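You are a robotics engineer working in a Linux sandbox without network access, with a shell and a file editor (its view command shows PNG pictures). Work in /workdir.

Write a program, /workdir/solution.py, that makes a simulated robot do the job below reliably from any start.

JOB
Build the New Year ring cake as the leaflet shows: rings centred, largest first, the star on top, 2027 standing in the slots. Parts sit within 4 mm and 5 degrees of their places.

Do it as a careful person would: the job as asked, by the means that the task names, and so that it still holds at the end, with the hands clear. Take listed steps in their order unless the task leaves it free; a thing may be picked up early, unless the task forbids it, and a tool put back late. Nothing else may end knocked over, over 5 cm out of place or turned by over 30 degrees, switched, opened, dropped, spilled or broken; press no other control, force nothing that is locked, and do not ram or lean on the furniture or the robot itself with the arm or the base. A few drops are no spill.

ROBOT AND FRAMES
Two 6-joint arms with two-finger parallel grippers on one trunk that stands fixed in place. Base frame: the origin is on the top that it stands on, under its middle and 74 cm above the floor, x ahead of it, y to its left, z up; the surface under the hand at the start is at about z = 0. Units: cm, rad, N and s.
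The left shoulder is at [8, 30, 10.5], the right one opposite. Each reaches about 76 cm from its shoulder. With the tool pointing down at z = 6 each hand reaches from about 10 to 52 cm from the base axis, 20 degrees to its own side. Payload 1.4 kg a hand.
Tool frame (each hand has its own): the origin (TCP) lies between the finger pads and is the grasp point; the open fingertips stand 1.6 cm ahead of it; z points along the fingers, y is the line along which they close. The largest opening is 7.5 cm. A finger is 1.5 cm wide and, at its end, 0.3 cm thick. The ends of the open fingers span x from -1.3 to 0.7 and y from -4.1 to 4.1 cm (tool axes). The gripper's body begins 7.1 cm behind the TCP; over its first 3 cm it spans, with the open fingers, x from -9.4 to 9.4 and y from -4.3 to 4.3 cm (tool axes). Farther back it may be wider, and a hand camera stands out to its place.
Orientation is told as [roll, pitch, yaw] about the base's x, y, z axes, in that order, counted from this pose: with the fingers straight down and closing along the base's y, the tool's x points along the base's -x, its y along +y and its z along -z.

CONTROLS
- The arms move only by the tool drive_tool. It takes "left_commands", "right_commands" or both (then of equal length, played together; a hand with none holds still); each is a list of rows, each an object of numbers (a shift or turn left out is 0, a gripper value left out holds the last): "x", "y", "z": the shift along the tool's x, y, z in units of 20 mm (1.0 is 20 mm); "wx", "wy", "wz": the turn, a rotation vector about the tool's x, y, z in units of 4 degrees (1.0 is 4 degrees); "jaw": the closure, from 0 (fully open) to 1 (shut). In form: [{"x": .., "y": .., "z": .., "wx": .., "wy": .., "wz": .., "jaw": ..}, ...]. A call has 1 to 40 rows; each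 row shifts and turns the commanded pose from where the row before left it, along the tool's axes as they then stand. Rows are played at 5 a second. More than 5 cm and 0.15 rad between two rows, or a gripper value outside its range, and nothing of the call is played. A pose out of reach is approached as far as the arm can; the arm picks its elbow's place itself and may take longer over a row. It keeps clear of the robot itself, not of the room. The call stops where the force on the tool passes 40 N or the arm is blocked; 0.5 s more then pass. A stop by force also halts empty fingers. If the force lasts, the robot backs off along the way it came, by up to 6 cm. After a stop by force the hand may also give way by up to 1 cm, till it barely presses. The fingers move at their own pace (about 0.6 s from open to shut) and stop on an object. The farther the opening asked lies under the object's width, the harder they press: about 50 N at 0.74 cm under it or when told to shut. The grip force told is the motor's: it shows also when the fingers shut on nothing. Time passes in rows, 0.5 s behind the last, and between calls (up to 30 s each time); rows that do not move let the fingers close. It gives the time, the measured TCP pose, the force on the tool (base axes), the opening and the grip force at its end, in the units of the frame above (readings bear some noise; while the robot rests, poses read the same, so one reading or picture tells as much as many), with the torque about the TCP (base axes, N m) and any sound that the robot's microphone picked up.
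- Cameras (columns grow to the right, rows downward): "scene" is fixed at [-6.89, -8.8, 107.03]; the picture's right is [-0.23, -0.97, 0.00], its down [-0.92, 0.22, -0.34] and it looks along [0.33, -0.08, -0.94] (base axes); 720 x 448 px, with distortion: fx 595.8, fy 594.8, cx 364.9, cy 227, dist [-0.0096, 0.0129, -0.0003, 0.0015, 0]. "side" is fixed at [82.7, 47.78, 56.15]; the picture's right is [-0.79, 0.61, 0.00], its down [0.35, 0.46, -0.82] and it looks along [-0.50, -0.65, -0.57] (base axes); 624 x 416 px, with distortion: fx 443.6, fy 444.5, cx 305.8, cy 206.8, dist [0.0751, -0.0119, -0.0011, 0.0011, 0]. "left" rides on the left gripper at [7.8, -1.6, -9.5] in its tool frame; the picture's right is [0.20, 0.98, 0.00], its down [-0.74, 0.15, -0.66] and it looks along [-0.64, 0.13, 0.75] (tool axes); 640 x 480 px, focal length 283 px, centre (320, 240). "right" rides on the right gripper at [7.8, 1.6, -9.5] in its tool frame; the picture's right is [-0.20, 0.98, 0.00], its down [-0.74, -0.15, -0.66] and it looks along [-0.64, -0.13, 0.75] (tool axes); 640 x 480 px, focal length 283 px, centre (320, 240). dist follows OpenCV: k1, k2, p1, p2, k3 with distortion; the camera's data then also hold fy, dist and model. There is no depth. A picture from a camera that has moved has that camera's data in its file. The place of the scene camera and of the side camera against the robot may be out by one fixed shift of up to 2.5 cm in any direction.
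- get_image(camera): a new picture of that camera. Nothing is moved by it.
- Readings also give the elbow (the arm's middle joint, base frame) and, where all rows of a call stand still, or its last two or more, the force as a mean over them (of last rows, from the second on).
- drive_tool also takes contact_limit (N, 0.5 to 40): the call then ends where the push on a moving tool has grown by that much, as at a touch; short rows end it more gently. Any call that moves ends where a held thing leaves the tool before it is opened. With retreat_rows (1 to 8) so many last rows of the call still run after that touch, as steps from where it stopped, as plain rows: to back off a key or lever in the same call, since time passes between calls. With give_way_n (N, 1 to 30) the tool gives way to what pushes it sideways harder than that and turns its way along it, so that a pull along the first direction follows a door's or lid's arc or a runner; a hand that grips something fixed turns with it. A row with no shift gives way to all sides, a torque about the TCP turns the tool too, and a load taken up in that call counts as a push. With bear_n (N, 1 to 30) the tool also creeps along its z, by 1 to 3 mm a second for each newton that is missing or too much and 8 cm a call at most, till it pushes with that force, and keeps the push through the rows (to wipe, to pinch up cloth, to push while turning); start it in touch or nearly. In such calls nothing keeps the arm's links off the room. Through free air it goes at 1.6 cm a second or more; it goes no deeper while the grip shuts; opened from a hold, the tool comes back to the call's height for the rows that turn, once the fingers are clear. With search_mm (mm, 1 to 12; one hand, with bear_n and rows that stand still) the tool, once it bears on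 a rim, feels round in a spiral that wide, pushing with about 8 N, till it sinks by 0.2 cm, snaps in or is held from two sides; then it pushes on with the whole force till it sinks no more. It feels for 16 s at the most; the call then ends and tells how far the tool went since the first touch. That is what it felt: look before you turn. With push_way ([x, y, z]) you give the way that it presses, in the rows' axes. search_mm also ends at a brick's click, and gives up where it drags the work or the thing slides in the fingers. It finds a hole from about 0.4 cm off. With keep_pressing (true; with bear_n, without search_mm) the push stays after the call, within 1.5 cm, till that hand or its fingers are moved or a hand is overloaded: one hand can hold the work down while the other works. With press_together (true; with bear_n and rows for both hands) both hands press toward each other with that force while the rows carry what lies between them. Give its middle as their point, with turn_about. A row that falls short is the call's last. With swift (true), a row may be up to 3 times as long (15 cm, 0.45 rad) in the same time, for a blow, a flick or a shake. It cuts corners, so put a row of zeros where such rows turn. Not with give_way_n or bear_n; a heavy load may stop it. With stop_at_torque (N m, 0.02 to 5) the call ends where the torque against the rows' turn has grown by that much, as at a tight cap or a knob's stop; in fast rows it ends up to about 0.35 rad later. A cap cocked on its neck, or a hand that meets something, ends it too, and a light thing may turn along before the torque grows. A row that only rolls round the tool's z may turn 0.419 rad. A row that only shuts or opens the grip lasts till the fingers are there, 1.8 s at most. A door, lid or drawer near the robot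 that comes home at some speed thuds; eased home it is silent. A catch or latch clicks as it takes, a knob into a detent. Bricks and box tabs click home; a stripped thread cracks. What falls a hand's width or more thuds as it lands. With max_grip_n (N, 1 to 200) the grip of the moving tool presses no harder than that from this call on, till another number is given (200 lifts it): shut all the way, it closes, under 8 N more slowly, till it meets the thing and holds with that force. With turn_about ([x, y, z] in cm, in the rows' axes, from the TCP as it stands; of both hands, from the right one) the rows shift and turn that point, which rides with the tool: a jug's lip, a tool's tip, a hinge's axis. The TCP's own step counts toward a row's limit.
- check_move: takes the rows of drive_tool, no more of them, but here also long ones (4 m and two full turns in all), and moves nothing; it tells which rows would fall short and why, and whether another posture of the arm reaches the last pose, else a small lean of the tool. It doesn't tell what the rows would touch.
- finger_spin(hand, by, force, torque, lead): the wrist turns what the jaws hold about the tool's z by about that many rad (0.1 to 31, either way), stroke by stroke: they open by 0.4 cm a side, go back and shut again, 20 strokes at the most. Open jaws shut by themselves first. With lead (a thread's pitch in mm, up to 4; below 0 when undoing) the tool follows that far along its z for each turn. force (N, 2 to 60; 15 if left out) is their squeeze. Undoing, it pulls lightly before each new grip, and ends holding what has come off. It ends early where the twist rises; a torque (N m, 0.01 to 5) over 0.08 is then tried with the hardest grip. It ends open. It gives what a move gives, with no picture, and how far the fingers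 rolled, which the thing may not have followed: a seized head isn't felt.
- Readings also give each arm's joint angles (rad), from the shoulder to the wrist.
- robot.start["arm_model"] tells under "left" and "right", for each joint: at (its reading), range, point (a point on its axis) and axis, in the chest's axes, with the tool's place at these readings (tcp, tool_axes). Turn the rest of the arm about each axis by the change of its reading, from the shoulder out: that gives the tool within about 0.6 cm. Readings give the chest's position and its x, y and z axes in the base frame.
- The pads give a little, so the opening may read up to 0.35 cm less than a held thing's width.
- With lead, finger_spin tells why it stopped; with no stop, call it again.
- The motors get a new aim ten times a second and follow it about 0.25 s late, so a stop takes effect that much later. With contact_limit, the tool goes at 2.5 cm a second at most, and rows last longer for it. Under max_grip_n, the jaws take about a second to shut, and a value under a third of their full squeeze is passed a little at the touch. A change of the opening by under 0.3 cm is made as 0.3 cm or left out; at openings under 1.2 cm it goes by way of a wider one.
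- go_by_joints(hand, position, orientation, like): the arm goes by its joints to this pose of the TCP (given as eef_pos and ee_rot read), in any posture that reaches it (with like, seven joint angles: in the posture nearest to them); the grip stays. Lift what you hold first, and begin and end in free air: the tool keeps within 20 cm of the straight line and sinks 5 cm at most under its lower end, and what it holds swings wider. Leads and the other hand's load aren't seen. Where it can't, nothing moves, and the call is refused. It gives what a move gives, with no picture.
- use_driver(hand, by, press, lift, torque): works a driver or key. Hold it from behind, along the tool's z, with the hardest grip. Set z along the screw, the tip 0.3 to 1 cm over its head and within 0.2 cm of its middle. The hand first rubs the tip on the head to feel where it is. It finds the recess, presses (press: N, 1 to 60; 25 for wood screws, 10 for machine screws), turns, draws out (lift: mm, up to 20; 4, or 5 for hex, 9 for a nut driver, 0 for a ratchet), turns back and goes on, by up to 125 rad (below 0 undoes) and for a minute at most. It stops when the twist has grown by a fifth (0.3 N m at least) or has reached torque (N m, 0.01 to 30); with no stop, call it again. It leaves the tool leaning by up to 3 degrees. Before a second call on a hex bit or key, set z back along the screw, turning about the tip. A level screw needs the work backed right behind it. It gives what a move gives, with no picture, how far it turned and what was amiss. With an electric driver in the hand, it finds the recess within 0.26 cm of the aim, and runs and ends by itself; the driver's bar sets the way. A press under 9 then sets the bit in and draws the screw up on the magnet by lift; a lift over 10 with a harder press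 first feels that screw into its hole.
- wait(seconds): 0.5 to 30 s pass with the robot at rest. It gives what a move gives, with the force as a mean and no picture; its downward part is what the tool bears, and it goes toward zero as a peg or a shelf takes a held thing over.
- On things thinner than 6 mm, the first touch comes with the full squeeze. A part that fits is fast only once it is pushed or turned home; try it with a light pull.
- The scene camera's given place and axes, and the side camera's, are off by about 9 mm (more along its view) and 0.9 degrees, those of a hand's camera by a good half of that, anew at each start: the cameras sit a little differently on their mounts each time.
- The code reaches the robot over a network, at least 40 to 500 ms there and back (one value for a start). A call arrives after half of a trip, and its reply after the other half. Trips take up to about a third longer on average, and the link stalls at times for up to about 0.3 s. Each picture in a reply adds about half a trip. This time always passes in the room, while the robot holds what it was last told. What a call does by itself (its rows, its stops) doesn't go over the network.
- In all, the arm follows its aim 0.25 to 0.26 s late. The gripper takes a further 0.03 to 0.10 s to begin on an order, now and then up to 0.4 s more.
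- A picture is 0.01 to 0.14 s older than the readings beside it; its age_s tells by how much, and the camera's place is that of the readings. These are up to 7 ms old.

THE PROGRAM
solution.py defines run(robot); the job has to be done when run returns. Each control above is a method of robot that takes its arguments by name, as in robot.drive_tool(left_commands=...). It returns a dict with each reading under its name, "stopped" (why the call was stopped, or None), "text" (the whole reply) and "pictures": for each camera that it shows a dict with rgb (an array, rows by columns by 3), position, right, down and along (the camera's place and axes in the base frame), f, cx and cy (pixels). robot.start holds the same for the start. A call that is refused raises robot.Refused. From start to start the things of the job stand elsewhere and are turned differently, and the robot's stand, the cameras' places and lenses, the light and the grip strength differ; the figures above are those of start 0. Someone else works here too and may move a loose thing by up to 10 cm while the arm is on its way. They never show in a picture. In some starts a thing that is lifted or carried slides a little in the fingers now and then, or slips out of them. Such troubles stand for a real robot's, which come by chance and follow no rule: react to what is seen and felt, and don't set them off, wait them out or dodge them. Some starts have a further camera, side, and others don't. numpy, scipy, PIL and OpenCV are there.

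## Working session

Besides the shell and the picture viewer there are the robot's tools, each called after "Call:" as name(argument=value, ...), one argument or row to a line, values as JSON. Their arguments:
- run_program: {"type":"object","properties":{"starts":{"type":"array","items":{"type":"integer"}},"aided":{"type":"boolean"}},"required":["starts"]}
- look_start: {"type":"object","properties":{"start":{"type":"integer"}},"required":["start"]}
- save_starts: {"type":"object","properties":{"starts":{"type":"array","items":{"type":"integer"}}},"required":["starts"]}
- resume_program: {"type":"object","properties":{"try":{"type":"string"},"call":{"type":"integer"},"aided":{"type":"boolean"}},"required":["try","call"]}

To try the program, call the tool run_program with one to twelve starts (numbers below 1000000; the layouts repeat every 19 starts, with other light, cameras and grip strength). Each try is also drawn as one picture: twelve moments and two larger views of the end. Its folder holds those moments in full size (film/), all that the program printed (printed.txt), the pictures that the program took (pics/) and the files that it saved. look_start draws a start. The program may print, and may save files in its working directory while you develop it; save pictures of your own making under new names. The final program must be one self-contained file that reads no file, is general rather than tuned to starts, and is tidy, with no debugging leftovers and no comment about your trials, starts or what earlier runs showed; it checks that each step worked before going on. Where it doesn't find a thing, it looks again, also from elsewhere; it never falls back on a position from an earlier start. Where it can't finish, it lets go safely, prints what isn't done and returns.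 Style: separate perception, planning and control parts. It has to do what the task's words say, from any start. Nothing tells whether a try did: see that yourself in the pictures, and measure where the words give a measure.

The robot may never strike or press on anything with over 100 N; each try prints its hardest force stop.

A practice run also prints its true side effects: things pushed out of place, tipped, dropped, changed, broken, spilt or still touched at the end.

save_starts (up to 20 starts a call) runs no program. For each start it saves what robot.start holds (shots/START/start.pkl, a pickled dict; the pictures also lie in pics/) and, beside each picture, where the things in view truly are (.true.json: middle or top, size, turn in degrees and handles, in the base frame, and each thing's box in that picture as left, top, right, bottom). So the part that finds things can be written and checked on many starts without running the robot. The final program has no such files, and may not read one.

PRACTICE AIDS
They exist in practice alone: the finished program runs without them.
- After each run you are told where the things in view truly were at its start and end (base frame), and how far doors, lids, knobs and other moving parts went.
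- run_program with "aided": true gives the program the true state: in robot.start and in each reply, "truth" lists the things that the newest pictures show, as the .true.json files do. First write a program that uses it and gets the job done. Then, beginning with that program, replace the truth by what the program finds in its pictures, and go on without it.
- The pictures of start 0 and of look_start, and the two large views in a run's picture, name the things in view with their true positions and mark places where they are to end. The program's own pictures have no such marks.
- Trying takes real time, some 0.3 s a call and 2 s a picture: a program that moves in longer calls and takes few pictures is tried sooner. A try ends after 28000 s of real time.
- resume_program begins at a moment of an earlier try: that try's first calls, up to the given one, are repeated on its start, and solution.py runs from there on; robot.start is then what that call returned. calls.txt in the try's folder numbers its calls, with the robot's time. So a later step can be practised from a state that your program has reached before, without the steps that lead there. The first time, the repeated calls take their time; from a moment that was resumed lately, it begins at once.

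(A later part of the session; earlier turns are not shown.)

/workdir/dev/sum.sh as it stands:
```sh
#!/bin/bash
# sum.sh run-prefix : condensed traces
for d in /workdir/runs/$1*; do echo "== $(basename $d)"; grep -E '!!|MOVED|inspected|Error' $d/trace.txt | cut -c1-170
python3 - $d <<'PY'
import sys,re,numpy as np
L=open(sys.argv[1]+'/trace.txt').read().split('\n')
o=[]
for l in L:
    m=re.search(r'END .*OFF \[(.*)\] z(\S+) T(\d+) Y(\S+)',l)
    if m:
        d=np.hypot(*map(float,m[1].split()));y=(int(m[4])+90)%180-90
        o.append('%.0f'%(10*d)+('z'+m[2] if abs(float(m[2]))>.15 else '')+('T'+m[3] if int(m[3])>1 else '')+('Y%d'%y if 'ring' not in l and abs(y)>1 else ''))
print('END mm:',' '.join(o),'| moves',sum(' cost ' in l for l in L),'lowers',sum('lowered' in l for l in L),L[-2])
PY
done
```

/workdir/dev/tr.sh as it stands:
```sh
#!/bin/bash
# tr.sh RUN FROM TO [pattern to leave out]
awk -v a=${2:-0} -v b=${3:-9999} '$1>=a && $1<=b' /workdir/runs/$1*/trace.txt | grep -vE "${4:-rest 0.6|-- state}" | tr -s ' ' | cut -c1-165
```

```bash
cd /workdir; ls runs | tail -3; dev/sum.sh 047; dev/sum.sh 048
```

```text
046_start30
047_start110
048_start21
== 047_start110
 675 !! Trouble: let fall
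 686    inspected #5 16.0:0.21 14.8:0.05 13.6:0.10 12.4:0.07 11.2:0.21 10.0:0.14 8.8:0.16 7.6:0.04 6.4:0.17 5.2:0.04 star:0.24 0:LOST
 722    inspected #9 16.0:0.21 14.8:0.05 13.6:0.11 12.4:0.07 11.2:0.18 10.0:0.13 8.8:0.16 7.6:0.05 6.4:0.20 5.2:0.05 star:0.24 0:5.57
 839 !! Trouble: the left arm was stopped: stopped in row 2 (left hand): the arm was blocked (hand on something outside); the commanded pose is now the measured one
 864    inspected #25 16.0:0.22 14.8:0.06 13.6:0.10 12.4:0.06 11.2:0.21 10.0:0.14 8.8:0.15 7.6:0.06 6.4:0.21 5.2:0.05 star:0.27 0:0.31
 946 !! Trouble: the fingers did not get down beside a figure 2
 948 !! Trouble: a figure 2 has moved
 959 !! Giving up: a figure 2 is out of reach
 975 !! Not in place: a figure 2, a figure 2, a figure 7.
END mm: 1 1 1 1 1 2 2 1 0 1 2 110z-0.4Y3 1 110z-0.4T24Y3 197z-0.4Y3 | moves 6 lowers 9  976 cpu 77
== 048_start21
 790 !! Trouble: the 11.2 cm ring gives too much in the fingers
 801    inspected #64 16.0:0.14 14.8:0.19 13.6:0.08 12.4:0.30 11.2:0.15
1046    ** MOVED chocolate figure seven [17.5, 12.4, 3.7] -105.0 -> [17.9, 12.4, 3.7] -106.0 tilt 11
1048    ** MOVED chocolate figure seven [17.9, 12.4, 3.7] -106.0 -> [18.3, 12.2, 3.7] -105.0 tilt 21
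1252 !! Trouble: a figure 7 is not where it was
1418 !! Trouble: a figure 7 does not go into its seat
1571 !! Trouble: a figure 7 does not go into its seat
1731 !! Trouble: a figure 7 does not go into its seat
1789    inspected #270 16.0:0.09 14.8:0.13 13.6:0.05 12.4:0.33 11.2:0.29 10.0:0.14 8.8:0.19 7.6:0.10 6.4:0.13 5.2:0.46 star:0.17 2:0.07 0:0.09 2:0.12 7:0.08
2017 !! Giving up: the time is up
2026 !! Not in place: the star.
END mm: 1 1 1 2 1 1 0 1 3 5 6 2 1Y-2 2 0Y-3 | moves 27 lowers 65 2027 cpu 164
```

```bash
cd /workdir; dev/tr.sh 047 631 980 "rest 0.6|-- state|END"
```

```text
 643 a figure 0 right cost 2.2 width 0.8 pitch 0.3 [ 15.63 -34.18 0.48] -> [ 25.87 -23.01 1.2 ]
 655 #0 rest 1.5 0.94/91 step [ 0.2 -0.09 0.01] err [-0.17 -0.05 -0.31] T0/0 
 657 #1 rest 0.4 0.88/79 step [ 0.01 0.03 -0.01] err [-0.16 -0.05 -0.32] T0/0 
 660 lowered to -0.07 [-3.4 1.3 0. ]
 662 #2 held 0.64 0.80/15 [-0.05 -0.03 0.1 0.01 0.03 -0. 1. ] err [-0.2 -0.08 -0.3 ] T1/0 
 664 #3 held 0.84 0.80/15 [-0.15 -0.01 0.12 0. -0.02 -0. 1. ] err [-0.18 -0.01 -0.28] T1/0 
 670 DROPPED in row 10/13 at [ 25.83 -22.34 9.83] ([26.4, -19.3, 3.0], 90.0, 103)
 675 !! Trouble: let fall
 675 look_at [ 27.84 -25.54 5. ] 0
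 680 look_at [ 38.59 -25.65 12.4 ] 1
 686 inspected #5 16.0:0.21 14.8:0.05 13.6:0.10 12.4:0.07 11.2:0.21 10.0:0.14 8.8:0.16 7.6:0.04 6.4:0.17 5.2:0.04 star:0.24 0:LOST
 686 look_at [ 25.83 -22.92 0.4 ] 0
 695 look_at [ 25.83 -22.92 0.4 ] 1
 700 #7 recognise star:5/75 star:5/75 0:53/31/44/52 0:41/31/37/49 0:37/31/32/29 0:37/30/37/57 0:2/8/3/28
 700 found a figure 0 [ 26.03 -21.48 3.32] Y179 err [ 0.01 0.19 -0.25] T101/103
 700 look_at [ 27.84 -25.54 5. ] 0
 717 look_at [ 38.59 -25.65 12.4 ] 1
 722 inspected #9 16.0:0.21 14.8:0.05 13.6:0.11 12.4:0.07 11.2:0.18 10.0:0.13 8.8:0.16 7.6:0.05 6.4:0.20 5.2:0.05 star:0.24 0:5.57
 722 a figure 0 right cost 68.2 width 0.8 pitch -1.7 [ 26.05 -21.53 3.35] -> [25.64 1.87 2.1 ]
 742 #10 rest 1.5 0.78/134 step [-0.05 -0.05 0.2 ] err [ 0.01 0.09 -0.04] T101/103 
 747 #11 rest 0.4 0.85/117 step [-0.14 -0.07 0.06] err [-0.16 0.02 0.01] T101/103 
 751 lowered to -0.05 [-0.2 0.7 1.7]
 753 #12 held 0.78 0.80/13 [ 0.15 -0. 0.24 -0.04 0.02 -0.01 1. ] err [-0.04 -0.09 0.06] T103/103 
 755 #13 held 0.77 0.76/12 [ 0.16 0.02 0.24 -0.02 0.01 -0. 1. ] err [-0.1 -0.02 0.09] T103/103 
 759 #14 held 0.94 0.76/12 [ 0.15 0.01 0.23 -0.02 0.01 -0.01 1. ] err [-0.06 0.17 0.44] T90/91 OFF [ 0.85 27.19] z1.0 T91 Y174
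 763 #15 held 0.81 0.76/12 [ 0.16 0.03 0.22 -0.02 0.01 -0. 1. ] err [0. 0.27 0.53] T90/91 OFF [ 0.95 27.19] z-0.3 T91 Y193
 767 lowered to 1.11 [3.4 6.1 7.5]
 771 #16 rest 0.5 0.81/138 step [0.07 0.01 0.07] err [0.05 0.26 0.46] T90/92 OFF [ 0.95 27.09] z-1.0 T92 Y151
 771 judged [-0.17 24.83 1.28] board 1.00/84
 787 a figure 0 left cost 12.2 width 0.8 pitch -0.8 [25.7 1.82 2.48] -> [ 25.87 -23.01 1.2 ]
 797 #17 rest 1.5 0.83/102 step [-0.74 -0.48 -0.17] err [-0.69 -0.22 0.23] T91/92 
 802 #18 rest 0.4 0.78/29 step [ 0.65 -0.48 -0.01] err [-0.06 -0.69 0.22] T91/92 
 808 lowered to -0.04 [0.6 0.4 1.9]
 809 #19 held 0.76 0.76/24 [ 0.07 0.02 0.28 0.11 0.03 -0.03 1. ] err [-1. -0.22 0.27] T93/92 
 812 #20 held 0.51 0.76/23 [0.28 0.12 0.29 0.14 0.19 0.01 1. ] err [-0.99 -0.1 0.42] T102/92 
 823 #21 held 0.74 0.76/24 [-0.08 0.24 0.29 0.13 0.33 0.07 1. ] err [ 0.24 0.18 -0.59] T9/9 OFF [-0.25 0.09] z2.0 T9 Y172
 823 seat [0. 0. 0.] board 0.59/63
 828 #22 held 0.94 0.76/24 [0.03 0.23 0.29 0.13 0.17 0.06 1. ] err [ 0.12 0.05 -0.47] T11/21 OFF [ 0.25 -0.81] z2.7 T21 Y170
 828 seat [0. 0. 0.] board 0.33/52
 832 #23 held 0.98 0.76/23 [0.36 0.26 0.29 0.13 0.33 0.07 1. ] err [ 0.38 0.35 -0.02] T9/9 OFF [-0.35 -0.21] z0.9 T9 Y172
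 832 seat [0. 0. 0.] board 0.35/61
 839 !! Trouble: the left arm was stopped: stopped in row 2 (left hand): the arm was blocked (hand on something outside); the commanded pose is now the measured one
 839 look_at [ 27.84 -25.54 5. ] 0
 858 look_at [ 38.59 -25.65 12.4 ] 1
 864 inspected #25 16.0:0.22 14.8:0.06 13.6:0.10 12.4:0.06 11.2:0.21 10.0:0.14 8.8:0.15 7.6:0.06 6.4:0.21 5.2:0.05 star:0.27 0:0.31
 864 a figure 0 right cost 0.5 width 0.8 pitch -0.1 [ 26.13 -23.91 1.36] -> [ 25.87 -23.01 1.2 ]
 876 #26 rest 1.5 0.96/225 step [-0.23 -0.03 -0.01] err [-0.03 0.03 -0.34] T14/15 
 882 #27 rest 0.4 0.88/212 step [-0.1 0.08 0.05] err [-0.14 0.13 -0.3 ] T15/15 
 886 lowered to -0.59 [ 1.1 -0.4 1.3]
 888 #28 held 0.84 0.80/8 [-0.06 0.01 0.78 -0.03 -0.01 -0. 1. ] err [-0.13 0.1 -0.27] T15/15 OFF [-0.05 -0.11] z0.0 T15 Y182
 890 #29 held 0.86 0.80/8 [-0.07 0.01 0.77 -0.01 -0.01 -0. 1. ] err [-0.19 0.07 -0.18] T15/15 OFF [-0.45 -0.31] z1.0 T15 Y183
 893 #30 held 0.78 0.80/7 [-0.08 -0. 0.77 -0. -0.01 -0.01 1. ] err [ 0.03 0.21 -0.26] T0/1 OFF [ 0.55 -0.21] z2.8 T1 Y181
 893 seat [-0. 0.05 0.06] board 0.92/68
 898 #31 held 0.70 0.80/7 [-0.06 -0.01 0.78 -0. -0. -0.01 1. ] err [-0.02 0.18 -0.25] T1/1 OFF [ 0.15 -0.31] z1.4 T1 Y180
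 898 seat [-0.04 0.03 0.06] board 0.99/73
 902 #32 held 0.70 0.80/7 [-0.07 -0.01 0.77 -0. -0.01 -0.01 1. ] err [-0.02 0.2 -0.21] T0/1 OFF [ 0.05 -0.11] z1.4 T1 Y181
 902 seat [-0.05 0.05 0.07] board 0.83/60
 905 #33 held 0.59 0.80/7 [-0.07 -0.02 0.77 0. -0.01 -0.01 1. ] err [ 0.02 0.16 -0.27] T0/1 OFF [-0.05 -0.21] z1.4 T1 Y180
 905 seat [-0.05 0.05 0.07] board 0.68/50
 908 lowered to 0.62 [0.5 0.3 9.6]
 908 #34 held 0.77 0.80/7 [-0.06 -0.02 0.78 0.01 -0.01 -0.01 1. ] err [ 0.04 0.25 -0.26] T0/0 OFF [-0.25 -0.31] z0.7 T0 Y181
 913 #35 held 0.84 0.80/7 [ 0.07 -0.05 0.9 0.02 0.05 -0.02 1. ] err [ 0.04 0.18 -0.1 ] T3/0 OFF [-0.05 -0.11] z1.2 T0 Y181
 913 seat [-0.03 -0. 0.1 ] board 0.82/59
 916 #36 held 0.77 0.80/7 [ 0.18 -0.11 0.99 0.03 0.1 -0.03 1. ] err [-0.03 0.19 -0.07] T2/4 OFF [-0.05 -0.21] z1.1 T4 Y181
 916 seat [-0.12 0.06 0.03] board 0.96/68
 920 lowered to 0.08 [-0.6 2.1 8.1]
 920 #37 held 0.74 0.80/8 [ 0.08 -0.09 0.9 0.03 0.1 -0.03 1. ] err [ 0.1 0.08 -0.24] T0/2 OFF [-0.05 -0.01] z0.0 T2 Y182
 924 #38 rest 0.5 0.78/76 step [-0.14 -0.03 -0.1 ] err [-0.12 0.02 -0.07] T0/0 OFF [ 0.05 -0.01] z0.0 T0 Y180
 924 judged [ 0.08 0.07 -0.14] board 0.88/66
 924 a figure 2 right cost 4.5 width 0.8 pitch 0.1 [ 15.76 -28.13 0.54] -> [ 25.82 -28.03 1.2 ]
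 932 #39 rest 1.5 0.72/83 step [-0.31 -0.18 0.11] err [-0.3 -0.1 -0.16] T0/0 
 935 #40 rest 0.4 0.72/81 step [0.03 0.15 0.06] err [-0.27 0.05 -0.09] T0/0 
 940 lowered to 0.95 [ 0.6 -0.3 6.9]
 942 lowered to 0.63 [-1.4 -1.4 7.5]
 946 !! Trouble: the fingers did not get down beside a figure 2
 946 a figure 2 right cost 5.6 width 0.8 pitch -0.1 [ 15.48 -28.16 0.71] -> [ 25.82 -28.03 1.2 ]
 948 #41 rest 1.5 0.30/35 step [-0.18 0.29 -0.05] err [ 0.52 0.15 -0.05] T1/24 
 948 #41 rest 3.0 0.58/78 step [-0.18 1.46 0.06] err [0.6 1.33 0.06] T3/24 
 948 !! Trouble: a figure 2 has moved
 948 look_at [ 15.3 -26.7 0.77] 0
 954 look_at [ 15.3 -26.7 0.77] 1
 959 #43 recognise star:3/73 star:3/72 0:39/24 0:51/30 0:42/25 0:56/26 star:2/68 star:2/67 0:0/19 0:72/7 0:-20/32 2:36/57 2:13/18 2:0/53 2:11/51
 959 found a figure 2 [ 15.7 -28. 0.99] Y3 err [-0.31 -0.02 0.05] T23/24
 959 !! Giving up: a figure 2 is out of reach
 975 !! Not in place: a figure 2, a figure 2, a figure 7.
 976 cpu 77
```

```bash
cd /workdir; dev/tr.sh 048 384 1260 "rest 0.6|-- state|END| seat | tip |stacked|rest 0.4|lowered"
```

```text
 386 the 14.8 cm ring right cost 13.3 width 1.5 pitch -0.4 [40.88 1.6 2.6 ] -> [ 51.43 -37.01 0.4 ]
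 389 #0 rest 1.5 0.88/185 step [ 0.09 -0.08 -0.24] err [ 0.13 -0.11 -0.24] T0/0 
 404 #2 held 0.86 1.29/3 [-0.27 -0.01 -0.17 0. 0. -0.04 0.92] err [ 0.4 -0.2 -0.2] T0/1 
 411 #3 held 0.74 1.25/2 [-0.35 -0.06 -0.17 -0.15 0.35 -0.07 0.91] err [ 0.19 -0.22 0.51] T75/76 
 418 #4 held 0.78 1.25/2 [-0.5 -0.07 -0.12 -0.25 0.43 -0.04 0.91] err [ 0.24 -0.76 0.28] T71/71 OFF [ 9.4 -35.16] z-2.9 T71 Y-4
 425 #5 held 0.94 1.19/2 [-0.45 -0.05 -0.37 -0.03 -0. 0.01 0.89] err [ 0.12 -1.09 -0.46] T1/1 OFF [ 10.9 -38.46] z-2.2 T1 Y10
 430 #6 held 0.93 1.19/3 [-0.46 -0.05 -0.39 -0.04 -0. 0.03 0.89] err [ 0.18 -1.02 -0.38] T1/1 OFF [ 11.1 -38.46] z-2.2 T1 Y8
 434 #7 held 0.92 1.19/2 [-0.45 -0.05 -0.4 -0.05 -0. 0.02 0.89] err [ 0.15 -0.93 -0.43] T3/2 OFF [ 11.2 -38.46] z-2.3 T2 Y6
 437 #8 held 0.95 1.19/2 [-0.45 -0.05 -0.43 -0.04 -0. 0.01 0.89] err [ 0.2 -0.99 -0.44] T1/1 OFF [ 11.2 -38.46] z-2.2 T1 Y7
 440 #9 held 0.87 1.19/2 [-0.44 -0.04 -0.51 -0.05 0. 0. 0.91] err [ 0.13 -0.87 -0.6 ] T2/1 OFF [ 11.3 -38.46] z-1.9 T1 Y7
 445 #10 rest 0.5 0.91/163 step [ 0.03 -0.08 -0.48] err [-0.02 -0.4 -0.48] T0/0 OFF [ 11.3 -38.46] z-2.2 T0 Y7
 445 judged [ 10.79 -39. -2.68] board 0.96/67
 454 the 16.0 cm ring left cost 1.2 width 1.5 pitch -0.2 [41.14 2.49 1.2 ] -> [40.74 1.88 1.2 ]
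 465 #11 rest 1.5 0.90/223 step [ 0.02 -0.03 -0.18] err [-0.08 0.04 -0.18] T0/0 
 475 #13 held 0.92 1.42/2 [ 0.18 -0.02 -0.16 0.01 0. -0.02 0.95] err [-0.03 -0.25 -0.14] T0/0 OFF [0.9 0.54] z0.0 T0 Y-80
 475 #14 held 0.92 1.42/2 [ 0.18 -0.02 -0.16 0.01 0. -0.02 0.95] err [-0.01 -0.28 -0.14] T0/0 OFF [0.9 0.54] z0.0 T0 Y-80
 477 #15 held 0.69 1.32/3 [ 0.18 0.01 -0.11 0.01 -0.02 -0.02 0.93] err [-0.11 -0.45 0.18] T1/1 OFF [0.1 0.14] z0.0 T1 Y-81
 481 #16 held 0.71 1.32/2 [ 0.17 0.02 -0.13 0.01 -0.03 -0.01 0.93] err [-0.04 -0.3 0.14] T1/1 OFF [-0.1 0.04] z0.0 T1 Y-80
 484 #17 held 0.68 1.32/2 [ 0.17 0.02 -0.16 0.02 -0.03 -0.02 0.93] err [-0.05 -0.36 0.14] T1/1 OFF [0.1 0.04] z0.0 T1 Y-81
 489 #18 rest 0.5 0.88/215 step [-0.03 -0.16 -0.2 ] err [-0.16 -0.01 -0.18] T0/0 OFF [0.1 0.04] z0.0 T0 Y-81
 489 judged [0.09 0.01 0. ] board 0.85/105
 500 the 14.8 cm ring right cost 2.8 width 1.5 pitch -0.4 [ 51.53 -37.12 -0.08] -> [40.74 1.88 2.6 ]
 509 #19 rest 1.5 0.93/189 step [ 0.03 0.22 -0.05] err [ 0.01 -0.17 -0.53] T0/0 
 519 #21 held 0.93 1.25/4 [-0.05 -0.04 0.11 -0.01 0. 0.01 0.91] err [ 0.03 -0.93 -0.47] T0/0 
 527 #22 held 0.93 1.22/2 [-0.03 -0.06 0.1 -0. 0.02 -0.01 0.89] err [ 0.08 -0.49 0.43] T66/66 
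 533 #23 held 0.82 1.22/3 [-0.03 -0.05 0.1 -0.01 0.02 -0. 0.89] err [ 0.25 -0.19 0.55] T65/66 OFF [-5.5 1.44] z-1.0 T66 Y52
 540 #24 held 0.88 1.22/3 [-0.01 -0.02 0.08 -0.04 0.01 0. 0.88] err [ 0.77 -0.41 -0.22] T2/3 OFF [-1.8 0.44] z-0.2 T3 Y63
 545 #25 held 0.81 1.22/2 [-0.01 -0.02 0.05 -0.03 -0.01 0. 0.88] err [ 0.67 -0.34 -0.22] T1/2 OFF [ 0.1 -0.06] z-0.2 T2 Y63
 548 #26 held 0.79 1.22/2 [-0.01 -0.02 0.03 -0.05 -0.01 0. 0.88] err [ 0.58 -0.29 -0.2 ] T2/3 OFF [ 0.1 -0.06] z-0.4 T3 Y63
 552 #27 rest 0.5 0.92/192 step [ 0.29 -0.04 -0.14] err [ 0.16 -0.13 -0.18] T0/0 OFF [ 0.1 -0.06] z0.0 T0 Y63
 552 judged [ 0.19 -0.09 0. ] board 0.94/82
 563 the 13.6 cm ring left cost 1.5 width 1.5 pitch -0.2 [40.69 25.58 0.4 ] -> [40.74 1.88 4. ]
 571 #28 rest 1.5 0.87/204 step [-0.27 0.06 -0.31] err [-0.52 0.12 -0.31] T0/0 
 581 #30 held 0.82 1.45/4 [-0.32 -0.03 0.12 0.02 0. -0.04 0.91] err [-0.2 -0.33 -0.21] T1/0 
 589 #31 held 0.88 1.42/2 [-0.32 -0.02 0.11 -0. 0.04 -0.05 0.92] err [-0.34 -0.21 0.28] T66/67 
 593 #32 held 0.82 1.42/2 [-0.32 -0.02 0.11 -0. 0.05 -0.06 0.91] err [-0.26 -0.29 0.25] T65/66 OFF [0.4 5.04] z-1.8 T66 Y-66
 600 #33 held 0.86 1.42/2 [-0.32 -0.02 0.01 -0.02 0.01 -0.05 0.91] err [-0.19 -0.53 -0.19] T1/2 OFF [0. 1.14] z-0.1 T2 Y-43
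 606 #34 held 0.85 1.35/3 [-0.35 -0.03 -0.05 -0.02 0.01 -0.06 0.87] err [-0.11 -0.73 -0.01] T1/2 OFF [-0.1 0.04] z-0.2 T2 Y-43
 608 #35 held 0.85 1.35/3 [-0.35 -0.04 -0.08 -0.05 0.01 -0.06 0.87] err [-0.05 -0.63 -0.16] T2/3 OFF [ 0. -0.06] z-0.4 T3 Y-44
 612 #36 held 0.83 1.35/3 [-0.33 -0.02 -0.07 -0.01 0.01 -0.06 0.88] err [-0.04 -0.52 -0.1 ] T0/1 OFF [0. 0.04] z-0.1 T1 Y-43
 616 #37 held 0.83 1.35/4 [-0.38 -0.04 -0.1 -0.07 0. -0.07 0.87] err [-0.13 -0.72 -0.03] T3/4 OFF [ 0.1 -0.06] z-0.5 T4 Y-43
 620 #38 rest 0.5 0.79/175 step [-0.03 -0.01 -0.19] err [-0.15 0.01 -0.15] T0/0 OFF [ 0.1 -0.06] z0.0 T0 Y-43
 620 judged [ 0.09 -0.06 0. ] board 0.88/69
 632 the 12.4 cm ring right cost 2.3 width 1.5 pitch -0.3 [ 39.47 -22.9 0.4 ] -> [40.74 1.88 5.4 ]
 640 #39 rest 1.5 0.92/190 step [-0.23 -0.34 -0.36] err [ 0.02 -0.27 -0.36] T0/0 
 652 #41 held 0.92 1.42/4 [ 0.01 -0. 0.12 -0. 0. -0. 0.92] err [ 0.28 -0.62 -0.35] T0/0 
 659 #42 held 0.83 1.39/2 [ 0.01 -0.02 0.1 0.01 -0.01 -0.01 0.9 ] err [ 0.1 -0.34 0.33] T60/60 
 664 #43 held 0.82 1.39/3 [-0.02 0.01 0.12 0.01 -0. -0. 0.9 ] err [ 0.18 -0.25 0.5 ] T60/61 OFF [-3.7 2.24] z-1.6 T61 Y-4
 671 #44 held 0.87 1.39/3 [ 0.03 0.01 0.02 -0.06 -0.01 0. 0.89] err [ 0.48 -0.48 -0.19] T3/3 OFF [-1.1 0.64] z-0.2 T3 Y15
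 676 #45 held 0.82 1.39/3 [ 0.03 0.02 -0.04 -0.06 -0.01 -0. 0.89] err [ 0.43 -0.36 -0.14] T3/4 OFF [ 0.2 -0.06] z-0.5 T4 Y13
 678 #46 held 0.86 1.39/2 [ 0.02 0.02 -0.02 -0.05 -0.01 -0. 0.9 ] err [ 0.25 -0.35 -0.17] T2/2 OFF [ 0.2 -0.06] z-0.3 T2 Y14
 682 #47 held 0.81 1.39/2 [ 0.03 0.01 -0.06 -0.01 -0.01 -0. 0.9 ] err [ 0.34 -0.34 -0.17] T0/1 OFF [-0.1 0.04] z-0.1 T1 Y14
 685 #48 held 0.78 1.39/2 [ 0.08 0.04 -0.13 -0.07 -0.02 0. 0.89] err [ 0.4 -0.43 -0.19] T4/5 OFF [0.1 0.24] z-0.5 T5 Y14
 690 #49 rest 0.5 0.79/168 step [ 0.22 -0.06 -0.12] err [ 0.07 -0.13 -0.16] T0/0 OFF [0.2 0.14] z0.0 T0 Y14
 690 judged [0.17 0.14 0. ] board 1.00/58
 690 the 11.2 cm ring right cost 2.5 width 1.5 pitch -0.4 [ 32.41 -37.01 0.4 ] -> [40.74 1.88 6.8 ]
 695 #50 rest 1.5 0.94/196 step [-0.48 -0.3 -0.27] err [-0.11 -0.44 -0.27] T0/0 
 706 #52 held 0.92 1.35/4 [ 0.02 -0.03 0.1 -0. -0. -0.01 0.88] err [-0.08 -0.92 -0.29] T0/0 
 712 #53 held 0.92 1.35/3 [ 0.03 -0.01 0.08 0.03 -0.01 -0. 0.88] err [ 0.02 -0.56 0.31] T50/50 
 719 #54 held 0.86 1.35/3 [-0.04 0. 0.12 0.03 -0.01 -0. 0.87] err [ 0.2 -0.41 0.48] T51/52 OFF [-3.1 1.84] z0.5 T52 Y61
 725 #55 held 0.75 1.35/4 [-0.04 0. 0.09 0.01 -0.01 -0. 0.87] err [ 0.49 -0.53 -0.2 ] T1/1 OFF [-1.3 0.64] z0.6 T1 Y59
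 730 #56 held 0.78 1.35/3 [-0.04 0.01 0.1 0.01 -0.01 -0. 0.87] err [ 0.47 -0.56 -0.2 ] T0/1 OFF [ 0. -0.16] z0.2 T1 Y59
 733 #57 held 0.76 1.35/3 [-0.04 0.01 0.09 0.01 -0.01 -0. 0.87] err [ 0.43 -0.56 -0.16] T0/0 OFF [ 0. -0.16] z0.4 T0 Y59
 737 #58 held 0.74 1.35/3 [-0.04 0.01 0.09 0.01 -0.01 -0. 0.87] err [ 0.37 -0.47 -0.21] T0/0 OFF [ 0.1 -0.06] z0.4 T0 Y59
 740 #59 held 0.75 1.35/3 [-0.04 0.01 0.09 0.01 -0.01 -0. 0.87] err [ 0.38 -0.47 -0.1 ] T0/1 OFF [-0.1 -0.16] z0.5 T1 Y59
 745 #60 rest 0.5 0.86/179 step [ 0.32 -0.07 -0.14] err [ 0.14 -0.2 -0.17] T0/0 OFF [-0.1 -0.16] z0.0 T0 Y59
 745 judged [-0.06 -0.27 0. ] board 1.00/71
 756 the 11.2 cm ring left cost 1.3 width 1.5 pitch -0.3 [40.68 1.6 6.8 ] -> [40.74 1.88 6.8 ]
 766 #61 rest 1.5 0.87/171 step [-0.09 0.16 -0.27] err [-0.04 0.05 -0.27] T0/0 
 790 !! Trouble: the 11.2 cm ring gives too much in the fingers
 790 look_at [40.74 1.88 4. ] 0
 794 look_at [40.74 1.88 6.8 ] 1
 801 inspected #64 16.0:0.14 14.8:0.19 13.6:0.08 12.4:0.30 11.2:0.15
 801 the 10.0 cm ring left cost 1.1 width 1.5 pitch -0.3 [43.38 40.22 0.4 ] -> [40.74 1.88 8.2 ]
 810 #65 rest 1.5 0.89/172 step [-0.45 0.47 -0.31] err [-0.8 0.3 -0.31] T0/0 
 819 #67 held 0.87 1.49/3 [-0.1 -0.05 0.14 0.02 0.01 -0.02 0.91] err [-0.56 -0.2 -0.27] T1/0 
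 824 #68 held 0.89 1.45/2 [-0.09 -0.05 0.1 0.01 0.01 -0.02 0.91] err [-0.57 -0.16 0.02] T36/37 
 830 #69 held 0.81 1.45/1 [-0.1 -0.04 0.1 0.01 0.02 -0.02 0.91] err [-0.23 -0.33 0.02] T37/37 OFF [0.5 1.84] z0.0 T37 Y-66
 835 #70 held 0.89 1.45/2 [-0.11 -0.06 0.12 -0.01 0.01 -0.02 0.91] err [-0.25 -0.31 -0.15] T1/2 OFF [0.2 0.74] z0.3 T2 Y-59
 837 #71 held 0.82 1.45/2 [-0.11 -0.06 0.13 -0.02 0.02 -0.02 0.91] err [-0.26 -0.38 -0.14] T1/1 OFF [0. 0.04] z0.4 T1 Y-60
 842 #72 rest 0.5 0.85/165 step [ 0.07 0.01 -0.16] err [-0.08 0.11 -0.19] T0/0 OFF [ 0. -0.06] z0.0 T0 Y-60
 842 judged [-0.01 -0. 0. ] board 1.00/87
 842 the 8.8 cm ring left cost 0.7 width 1.5 pitch -0.2 [24.24 36.43 0.4 ] -> [40.74 1.88 9.6 ]
 847 #73 rest 1.5 0.94/170 step [-0.55 0.36 -0.22] err [-0.79 -0.05 -0.22] T0/0 
 856 #75 held 0.91 1.39/4 [-0.05 -0.04 0.12 -0. -0.01 0. 0.88] err [-0.8 0.26 -0.19] T0/0 
 858 #76 held 0.92 1.39/4 [-0.05 -0.05 0.11 -0. -0. 0. 0.88] err [-0.76 0.31 -0.22] T0/0 
 864 #77 held 0.86 1.39/3 [-0.04 -0.03 0.15 -0. -0.01 -0. 0.87] err [-0.03 0.54 -0.18] T1/1 OFF [ 0.1 -0.06] z1.8 T1 Y-15
 866 #78 held 0.77 1.39/4 [-0.03 -0.02 0.15 -0. -0.01 -0. 0.86] err [-0.06 0.55 -0.25] T0/0 OFF [ 0.1 -0.06] z0.5 T0 Y-15
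 867 #79 held 0.84 1.39/3 [-0.03 -0.02 0.15 -0. -0.01 -0.01 0.86] err [ 0.02 0.56 -0.17] T0/0 OFF [0. 0.04] z0.5 T0 Y-15
 872 #80 rest 0.5 0.86/151 step [ 0. -0.06 -0.21] err [-0.13 0.03 -0.27] T0/0 OFF [0. 0.04] z0.0 T0 Y-15
 872 judged [-0.02 0.05 0. ] board 1.00/76
 881 the 7.6 cm ring right cost 1.7 width 1.5 pitch -0.4 [ 51.54 -36.9 0.4 ] -> [40.74 1.88 11. ]
 890 #81 rest 1.5 0.95/156 step [-0.42 -0.31 -0.47] err [-0.02 -0.18 -0.47] T0/0 
 899 #83 held 0.98 1.39/3 [ 0.11 -0.06 0.05 -0.01 -0.01 -0.02 0.89] err [-0.06 -0.72 -0.5 ] T0/0 
 901 #84 held 0.94 1.39/3 [ 0.1 -0.06 0.06 -0.01 -0.01 -0.02 0.88] err [ 0.02 -0.68 -0.46] T0/1 
 907 #85 held 0.78 1.39/3 [ 0.08 -0.07 0.06 -0. -0.01 -0. 0.89] err [ 0.19 -0.38 -0.14] T0/1 OFF [-0.1 -0.16] z2.0 T1 Y29
 910 #86 held 0.84 1.39/3 [ 0.07 -0.06 0.07 -0. -0. -0. 0.88] err [ 0.08 -0.37 -0.27] T0/1 OFF [ 0. -0.06] z0.4 T1 Y29
 916 #87 rest 0.5 0.85/140 step [-0.08 -0.01 -0.09] err [-0.14 -0.06 -0.13] T0/0 OFF [ 0. -0.06] z0.0 T0 Y29
 916 judged [-0.07 -0.07 0. ] board 1.00/62
 925 the 6.4 cm ring left cost 1.0 width 6.4 pitch -0.3 [40.69 25.58 0.4 ] -> [40.74 1.88 12.4 ]
 932 #88 rest 1.5 0.92/135 step [-0.29 0.05 -0.36] err [-0.54 0.11 -0.36] T0/0 
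 943 #90 held 0.89 5.61/2 [ 0.05 -0. 0.1 -0. 0.01 -0. 0.91] err [-0.53 0.19 -0.35] T0/0 
 945 #91 held 0.90 5.61/2 [ 0.07 -0. 0.08 0. -0. -0. 0.91] err [-0.51 0.15 -0.31] T0/0 
 950 #92 held 0.89 5.61/2 [-0.08 -0.02 0.18 0. 0.01 -0. 0.89] err [-0.06 0.16 -0.16] T0/1 OFF [ 0.1 -0.06] z1.9 T1 Y-15
 955 #93 held 0.88 5.61/2 [-0.07 -0.02 0.17 -0. 0.01 -0. 0.9 ] err [-0.05 0.32 -0.14] T0/1 OFF [ 0.4 -0.46] z0.7 T1 Y-16
 959 #94 held 0.75 5.61/2 [-0.06 -0.03 0.18 -0. 0. -0. 0.9 ] err [-0.06 0.22 -0.18] T0/1 OFF [ 0.3 -0.16] z0.5 T1 Y-15
 962 #95 held 0.76 5.61/2 [-0.07 -0.03 0.18 0. 0.01 -0. 0.9 ] err [-0.01 0.29 -0.15] T0/0 OFF [ 0.3 -0.26] z0.3 T0 Y-15
 966 #96 held 0.84 5.61/2 [-0.06 -0.03 0.18 0. 0.01 -0.01 0.9 ] err [-0.01 0.29 -0.09] T0/0 OFF [ 0.2 -0.16] z0.1 T0 Y-15
 971 #97 rest 0.5 0.87/128 step [ 0. -0.16 -0.19] err [-0. 0.13 -0.22] T0/0 OFF [ 0.2 -0.16] z0.0 T0 Y-15
 971 judged [ 0.21 -0.06 0. ] board 1.00/75
 980 the 5.2 cm ring right cost 2.3 width 5.2 pitch -0.5 [ 39.47 -22.9 0.4 ] -> [40.74 1.88 13.8 ]
 988 #98 rest 1.5 0.88/115 step [-0.22 -0.2 -0.32] err [ 0.03 -0.13 -0.32] T0/0 
1002 #100 held 0.87 4.55/3 [ 0.12 0. 0.03 -0.01 0. 0. 0.88] err [ 0.08 -0.06 -0.36] T0/0 
1004 #101 held 0.87 4.55/4 [ 0.12 0. 0.03 -0.01 0. 0. 0.88] err [ 0.05 -0.16 -0.42] T0/1 
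1009 #102 held 0.81 4.55/3 [ 0.1 -0.02 0.03 -0. -0. -0. 0.89] err [ 0.06 -0.07 -0.23] T0/0 OFF [ 0. -0.06] z2.1 T0 Y13
1012 #103 held 0.85 4.55/3 [ 0.1 -0.02 0.03 0. -0. -0. 0.89] err [-0.01 -0.07 -0.22] T0/1 OFF [0. 0.04] z0.5 T1 Y14
1017 #104 rest 0.5 0.78/102 step [-0.06 -0.14 -0.06] err [ 0.03 -0.21 -0.08] T0/0 OFF [-0.1 0.04] z0.0 T0 Y14
1017 judged [-0.1 -0.14 0. ] board 1.00/48
1027 the star left cost 6.9 width 0.7 pitch 0.5 [20.72 21.61 0.32] -> [40.74 1.88 14.2 ]
1036 #105 rest 1.5 0.78/105 step [-0.08 0.07 0.01] err [-0.31 -0.11 -0.13] T0/0 
1046 ** MOVED chocolate figure seven [17.5, 12.4, 3.7] -105.0 -> [17.9, 12.4, 3.7] -106.0 tilt 11
1046 #107 held 0.72 0.63/40 [-0.56 -0.01 -0.18 0.01 -0.17 -0.01 1. ] err [-0.37 0.16 -0.23] T10/1 
1048 ** MOVED chocolate figure seven [17.9, 12.4, 3.7] -106.0 -> [18.3, 12.2, 3.7] -105.0 tilt 21
1048 #108 held 0.73 0.63/40 [-0.57 -0.01 -0.18 0. -0.17 -0. 1. ] err [-0.32 0.25 -0.2 ] T9/1 
1061 #109 held 0.77 0.63/40 [-0.55 -0.01 -0.18 0.01 -0.16 0. 1. ] err [ 0.05 -0.37 -0.24] T0/10 OFF [0.2 0.54] z2.7 T10 Y180
1061 #109 rest 0.2 0.57/34 step [ 0.02 0.23 -0.06] err [ 0.06 -0.03 0.02] T0/0 
1066 #110 held 0.72 0.63/40 [-0.54 -0.01 -0.17 0.01 -0.16 0. 1. ] err [-0.2 -0.54 -0.24] T0/10 OFF [0. 0.54] z1.3 T10 Y180
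1066 #110 rest 0.2 0.53/34 step [-0.02 0.17 -0.02] err [-0.13 -0.21 0.05] T0/0 
1070 #111 held 0.73 0.63/40 [-0.64 0.01 -0.19 -0.01 -0.19 0.11 1. ] err [-0.13 -0.55 -0.31] T1/10 OFF [-0.1 0.24] z1.5 T10 Y180
1070 #111 rest 0.2 0.58/34 step [-0.01 0.18 -0.1 ] err [-0.1 -0.21 -0.05] T0/0 
1075 #112 held 0.81 0.63/40 [-0.64 -0. -0.19 -0.01 -0.2 0.12 1. ] err [-0.17 -0.51 -0.29] T0/12 OFF [-0.1 0.34] z1.3 T12 Y174
1075 #112 rest 0.2 0.56/35 step [-0.01 0.2 -0.07] err [-0.12 -0.19 -0.01] T0/0 
1081 #113 held 0.75 0.63/40 [-0.61 0. -0.19 -0.01 -0.21 0.12 1. ] err [-0.14 -0.42 -0.28] T0/12 OFF [-0.1 0.24] z-0.2 T12 Y173
1086 #114 rest 0.5 0.82/115 step [ 0.12 0.06 -0.02] err [0.1 0.04 0.01] T0/0 OFF [-0.2 -0.16] z-0.1 T0 Y173
1086 judged [-0.13 -0.02 -0.09] board 0.97/214
1086 the star left cost 3.1 width 4.3 pitch -0.6 [40.62 1.86 14.11] -> [40.74 1.88 14.2 ]
1092 #115 rest 1.5 0.80/143 step [ 0.06 0.01 -0.06] err [ 0.12 0.13 -0.1 ] T0/0 
1100 #117 held 0.77 4.26/13 [-0.2 -0.02 -0.33 0.01 0.01 0.01 1. ] err [ 0.05 0.17 -0.11] T0/1 OFF [-0.1 -0.16] z-0.1 T1 Y174
1107 #118 held 0.74 4.26/13 [-0.24 -0.02 -0.13 0.02 0.01 0.01 1. ] err [ 0.03 0.22 -0.16] T0/0 OFF [-0.1 -0.16] z-0.1 T0 Y174
1109 #119 held 0.73 4.26/13 [-0.24 -0.02 -0.14 0.02 0.01 0.02 1. ] err [ 0.01 0.18 -0.16] T1/0 OFF [-0.1 -0.06] z2.3 T0 Y174
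1111 #120 held 0.77 4.26/13 [-0.23 -0.03 -0.14 0.02 0.01 0.01 1. ] err [-0.02 0.14 -0.07] T0/1 OFF [ 0. -0.06] z2.8 T1 Y177
1111 #120 rest 0.2 0.72/95 step [-0.06 0.27 -0.22] err [ 0.04 0.19 -0.22] T0/0 
1117 #121 held 0.77 4.26/13 [-0.23 -0.02 -0.14 0.02 0.01 0.01 1. ] err [-0.05 0.14 -0.12] T0/1 OFF [-0.2 0.04] z1.3 T1 Y178
1117 #121 rest 0.2 0.65/84 step [-0.11 0.13 -0.14] err [-0.02 0.18 -0.22] T0/0 
1122 #122 held 0.78 4.26/12 [-0.23 -0.02 -0.14 0.02 0.01 0.01 1. ] err [-0. 0.08 -0.07] T0/1 OFF [-0.2 0.04] z-0.1 T1 Y178
1127 #123 rest 0.5 0.77/134 step [ 0.07 -0.06 0.02] err [ 0.09 0.08 -0.15] T0/0 OFF [-0.2 -0.06] z-0.1 T0 Y178
1127 judged [-0.09 -0.02 -0.17] board 1.00/27
1127 a figure 2 left cost 0.1 width 0.8 pitch -0.0 [17.43 4.72 1.02] -> [28.23 9.78 1.2 ]
1138 #124 rest 1.5 0.75/53 step [0.18 0.07 0.01] err [-0.07 -0.34 0.23] T0/0 
1146 #126 held 0.64 0.73/42 [ 0.48 0.05 -0.16 -0.02 0.15 0.01 1. ] err [-0.01 -0.17 -0.11] T8/0 
1148 #127 held 0.61 0.73/43 [ 0.47 0.05 -0.16 -0.02 0.14 0.02 1. ] err [-0.04 -0.09 -0.07] T7/1 
1153 #128 held 0.65 0.73/43 [ 0.47 0.05 -0.16 -0.02 0.14 0.02 1. ] err [-0.07 0.2 -0.24] T0/8 OFF [0.22 0. ] z2.7 T8 Y-1
1158 #129 held 0.63 0.73/44 [ 0.47 0.05 -0.15 -0.02 0.14 0.02 1. ] err [-0.11 0.28 -0.12] T0/7 OFF [ 0.02 -0.1 ] z1.0 T7 Y-2
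1162 #130 held 0.67 0.73/43 [ 0.46 0.05 -0.15 -0.02 0.14 0.02 1. ] err [ 0.03 0.2 -0.11] T0/7 OFF [ 0.02 -0.1 ] z1.1 T7 Y-2
1168 #131 held 0.59 0.73/43 [ 0.46 0.05 -0.15 -0.02 0.13 0.02 1. ] err [-0.09 0.23 -0.19] T0/7 OFF [ 0.12 -0.2 ] z0.0 T7 Y-2
1173 #132 rest 0.5 0.75/51 step [-0.13 0.01 0.02] err [-0.2 -0.05 0.16] T0/0 OFF [0.12 0.1 ] z0.0 T0 Y-1
1173 judged [0.02 0.04 0.05] board 0.97/123
1173 a figure 0 left cost 0.1 width 0.8 pitch -0.0 [14.27 -6.91 0.94] -> [28.07 4.77 1.2 ]
1176 #133 rest 1.5 0.88/78 step [ 0.1 -0.08 -0.09] err [-0.03 -0.53 0.05] T0/0 
1184 #135 held 0.82 0.73/45 [-0.17 -0.06 0.35 -0.01 -0.04 0.02 1. ] err [ 0.23 -0.66 -0.01] T2/1 
1186 #136 held 0.79 0.73/45 [-0.16 -0.07 0.34 -0.01 -0.04 0.02 1. ] err [ 0.15 -0.53 -0. ] T3/0 
1192 #137 held 0.76 0.73/45 [-0.16 -0.08 0.34 -0. -0.04 0.02 1. ] err [ 0.06 -0.34 -0.2 ] T0/3 OFF [-0.1 0.51] z2.5 T3 Y-1
1198 #138 held 0.80 0.73/45 [-0.15 -0.09 0.34 0. -0.03 0.03 1. ] err [ 0.02 -0.37 -0.18] T0/3 OFF [0. 0.41] z1.3 T3 Y-2
1202 #139 held 0.84 0.73/45 [-0.14 -0.1 0.33 0. -0.03 0.03 1. ] err [ 0.02 -0.39 -0.26] T0/3 OFF [0. 0.31] z1.4 T3 Y-2
1206 #140 held 0.74 0.73/46 [-0.12 -0.1 0.32 0. -0.03 0.04 1. ] err [ 0.07 -0.34 -0.25] T0/3 OFF [0. 0.21] z0.0 T3 Y-2
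1211 #141 rest 0.5 0.83/74 step [ 0.1 0.12 -0.1 ] err [ 0.08 -0.13 -0.01] T0/0 OFF [0.1 0.11] z0.0 T0 Y-2
1211 judged [ 0.05 0.01 -0.13] board 0.99/135
1211 a figure 2 left cost 0.1 width 0.8 pitch -0.0 [15.82 -1.03 0.97] -> [27.92 -0.25 1.2 ]
1214 #142 rest 1.5 0.88/60 step [0.2 0.14 0.01] err [ 0.03 -0.35 0.18] T0/0 
1222 #144 held 0.72 0.73/44 [-0.07 0.01 0.27 -0.01 0.01 0.02 1. ] err [ 0.12 -0.4 0.15] T0/0 
1224 #145 held 0.80 0.73/44 [ 0.39 0.02 -0.06 -0.02 0.12 0.02 1. ] err [ 0.14 -0.21 -0.12] T6/1 
1227 #146 held 0.70 0.73/43 [ 0.39 0.01 -0.06 -0.02 0.12 0.02 1. ] err [ 0.22 0.19 -0.27] T0/6 OFF [-0.01 -0.07] z2.7 T6 Y-1
1232 #147 held 0.76 0.73/43 [ 0.39 0.01 -0.06 -0.01 0.12 0.02 1. ] err [ 0.1 0.16 -0.2 ] T0/6 OFF [ 0.09 -0.07] z1.2 T6 Y-2
1236 #148 held 0.72 0.73/44 [ 0.39 0.01 -0.05 -0.01 0.12 0.02 1. ] err [ 0.05 0.07 -0.2 ] T0/6 OFF [-0.01 -0.07] z1.3 T6 Y-2
1240 #149 held 0.67 0.73/44 [ 0.39 0.01 -0.06 -0.01 0.12 0.02 1. ] err [ 0.08 0.1 -0.18] T0/6 OFF [-0.11 -0.07] z1.2 T6 Y-2
1245 #150 held 0.68 0.73/43 [ 0.38 0.01 -0.05 -0.01 0.11 0.03 1. ] err [ 0. 0.09 -0.26] T0/6 OFF [ 0.09 -0.07] z0.1 T6 Y-2
1249 #151 rest 0.5 0.72/50 step [-0.19 0.13 0.04] err [-0.05 -0.08 0.23] T0/0 OFF [-0.01 0.23] z0.0 T0 Y-1
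1249 judged [-0.03 0.24 0.11] board 0.99/98
1249 a figure 7 left cost 0.2 width 0.8 pitch -0.1 [19.12 10.41 0.75] -> [27.77 -5.25 1.2 ]
1252 #152 rest 1.5 0.33/23 step [ 0.74 1.51 -0. ] err [-0.26 1.15 -0.05] T0/21 
1252 #152 rest 3.0 0.00/0 step [0. 0. 0.] err [-1.04 -0.37 -0.05] T0/21 
1252 !! Trouble: a figure 7 is not where it was
1252 look_at [19.12 10.41 0.75] 0
1255 look_at [19.12 10.41 0.75] 1
1260 #154 recognise 7:55/20 7:37/5 7:9/21 7:43/0
1260 look_at [19.12 10.41 0.75] 2
```

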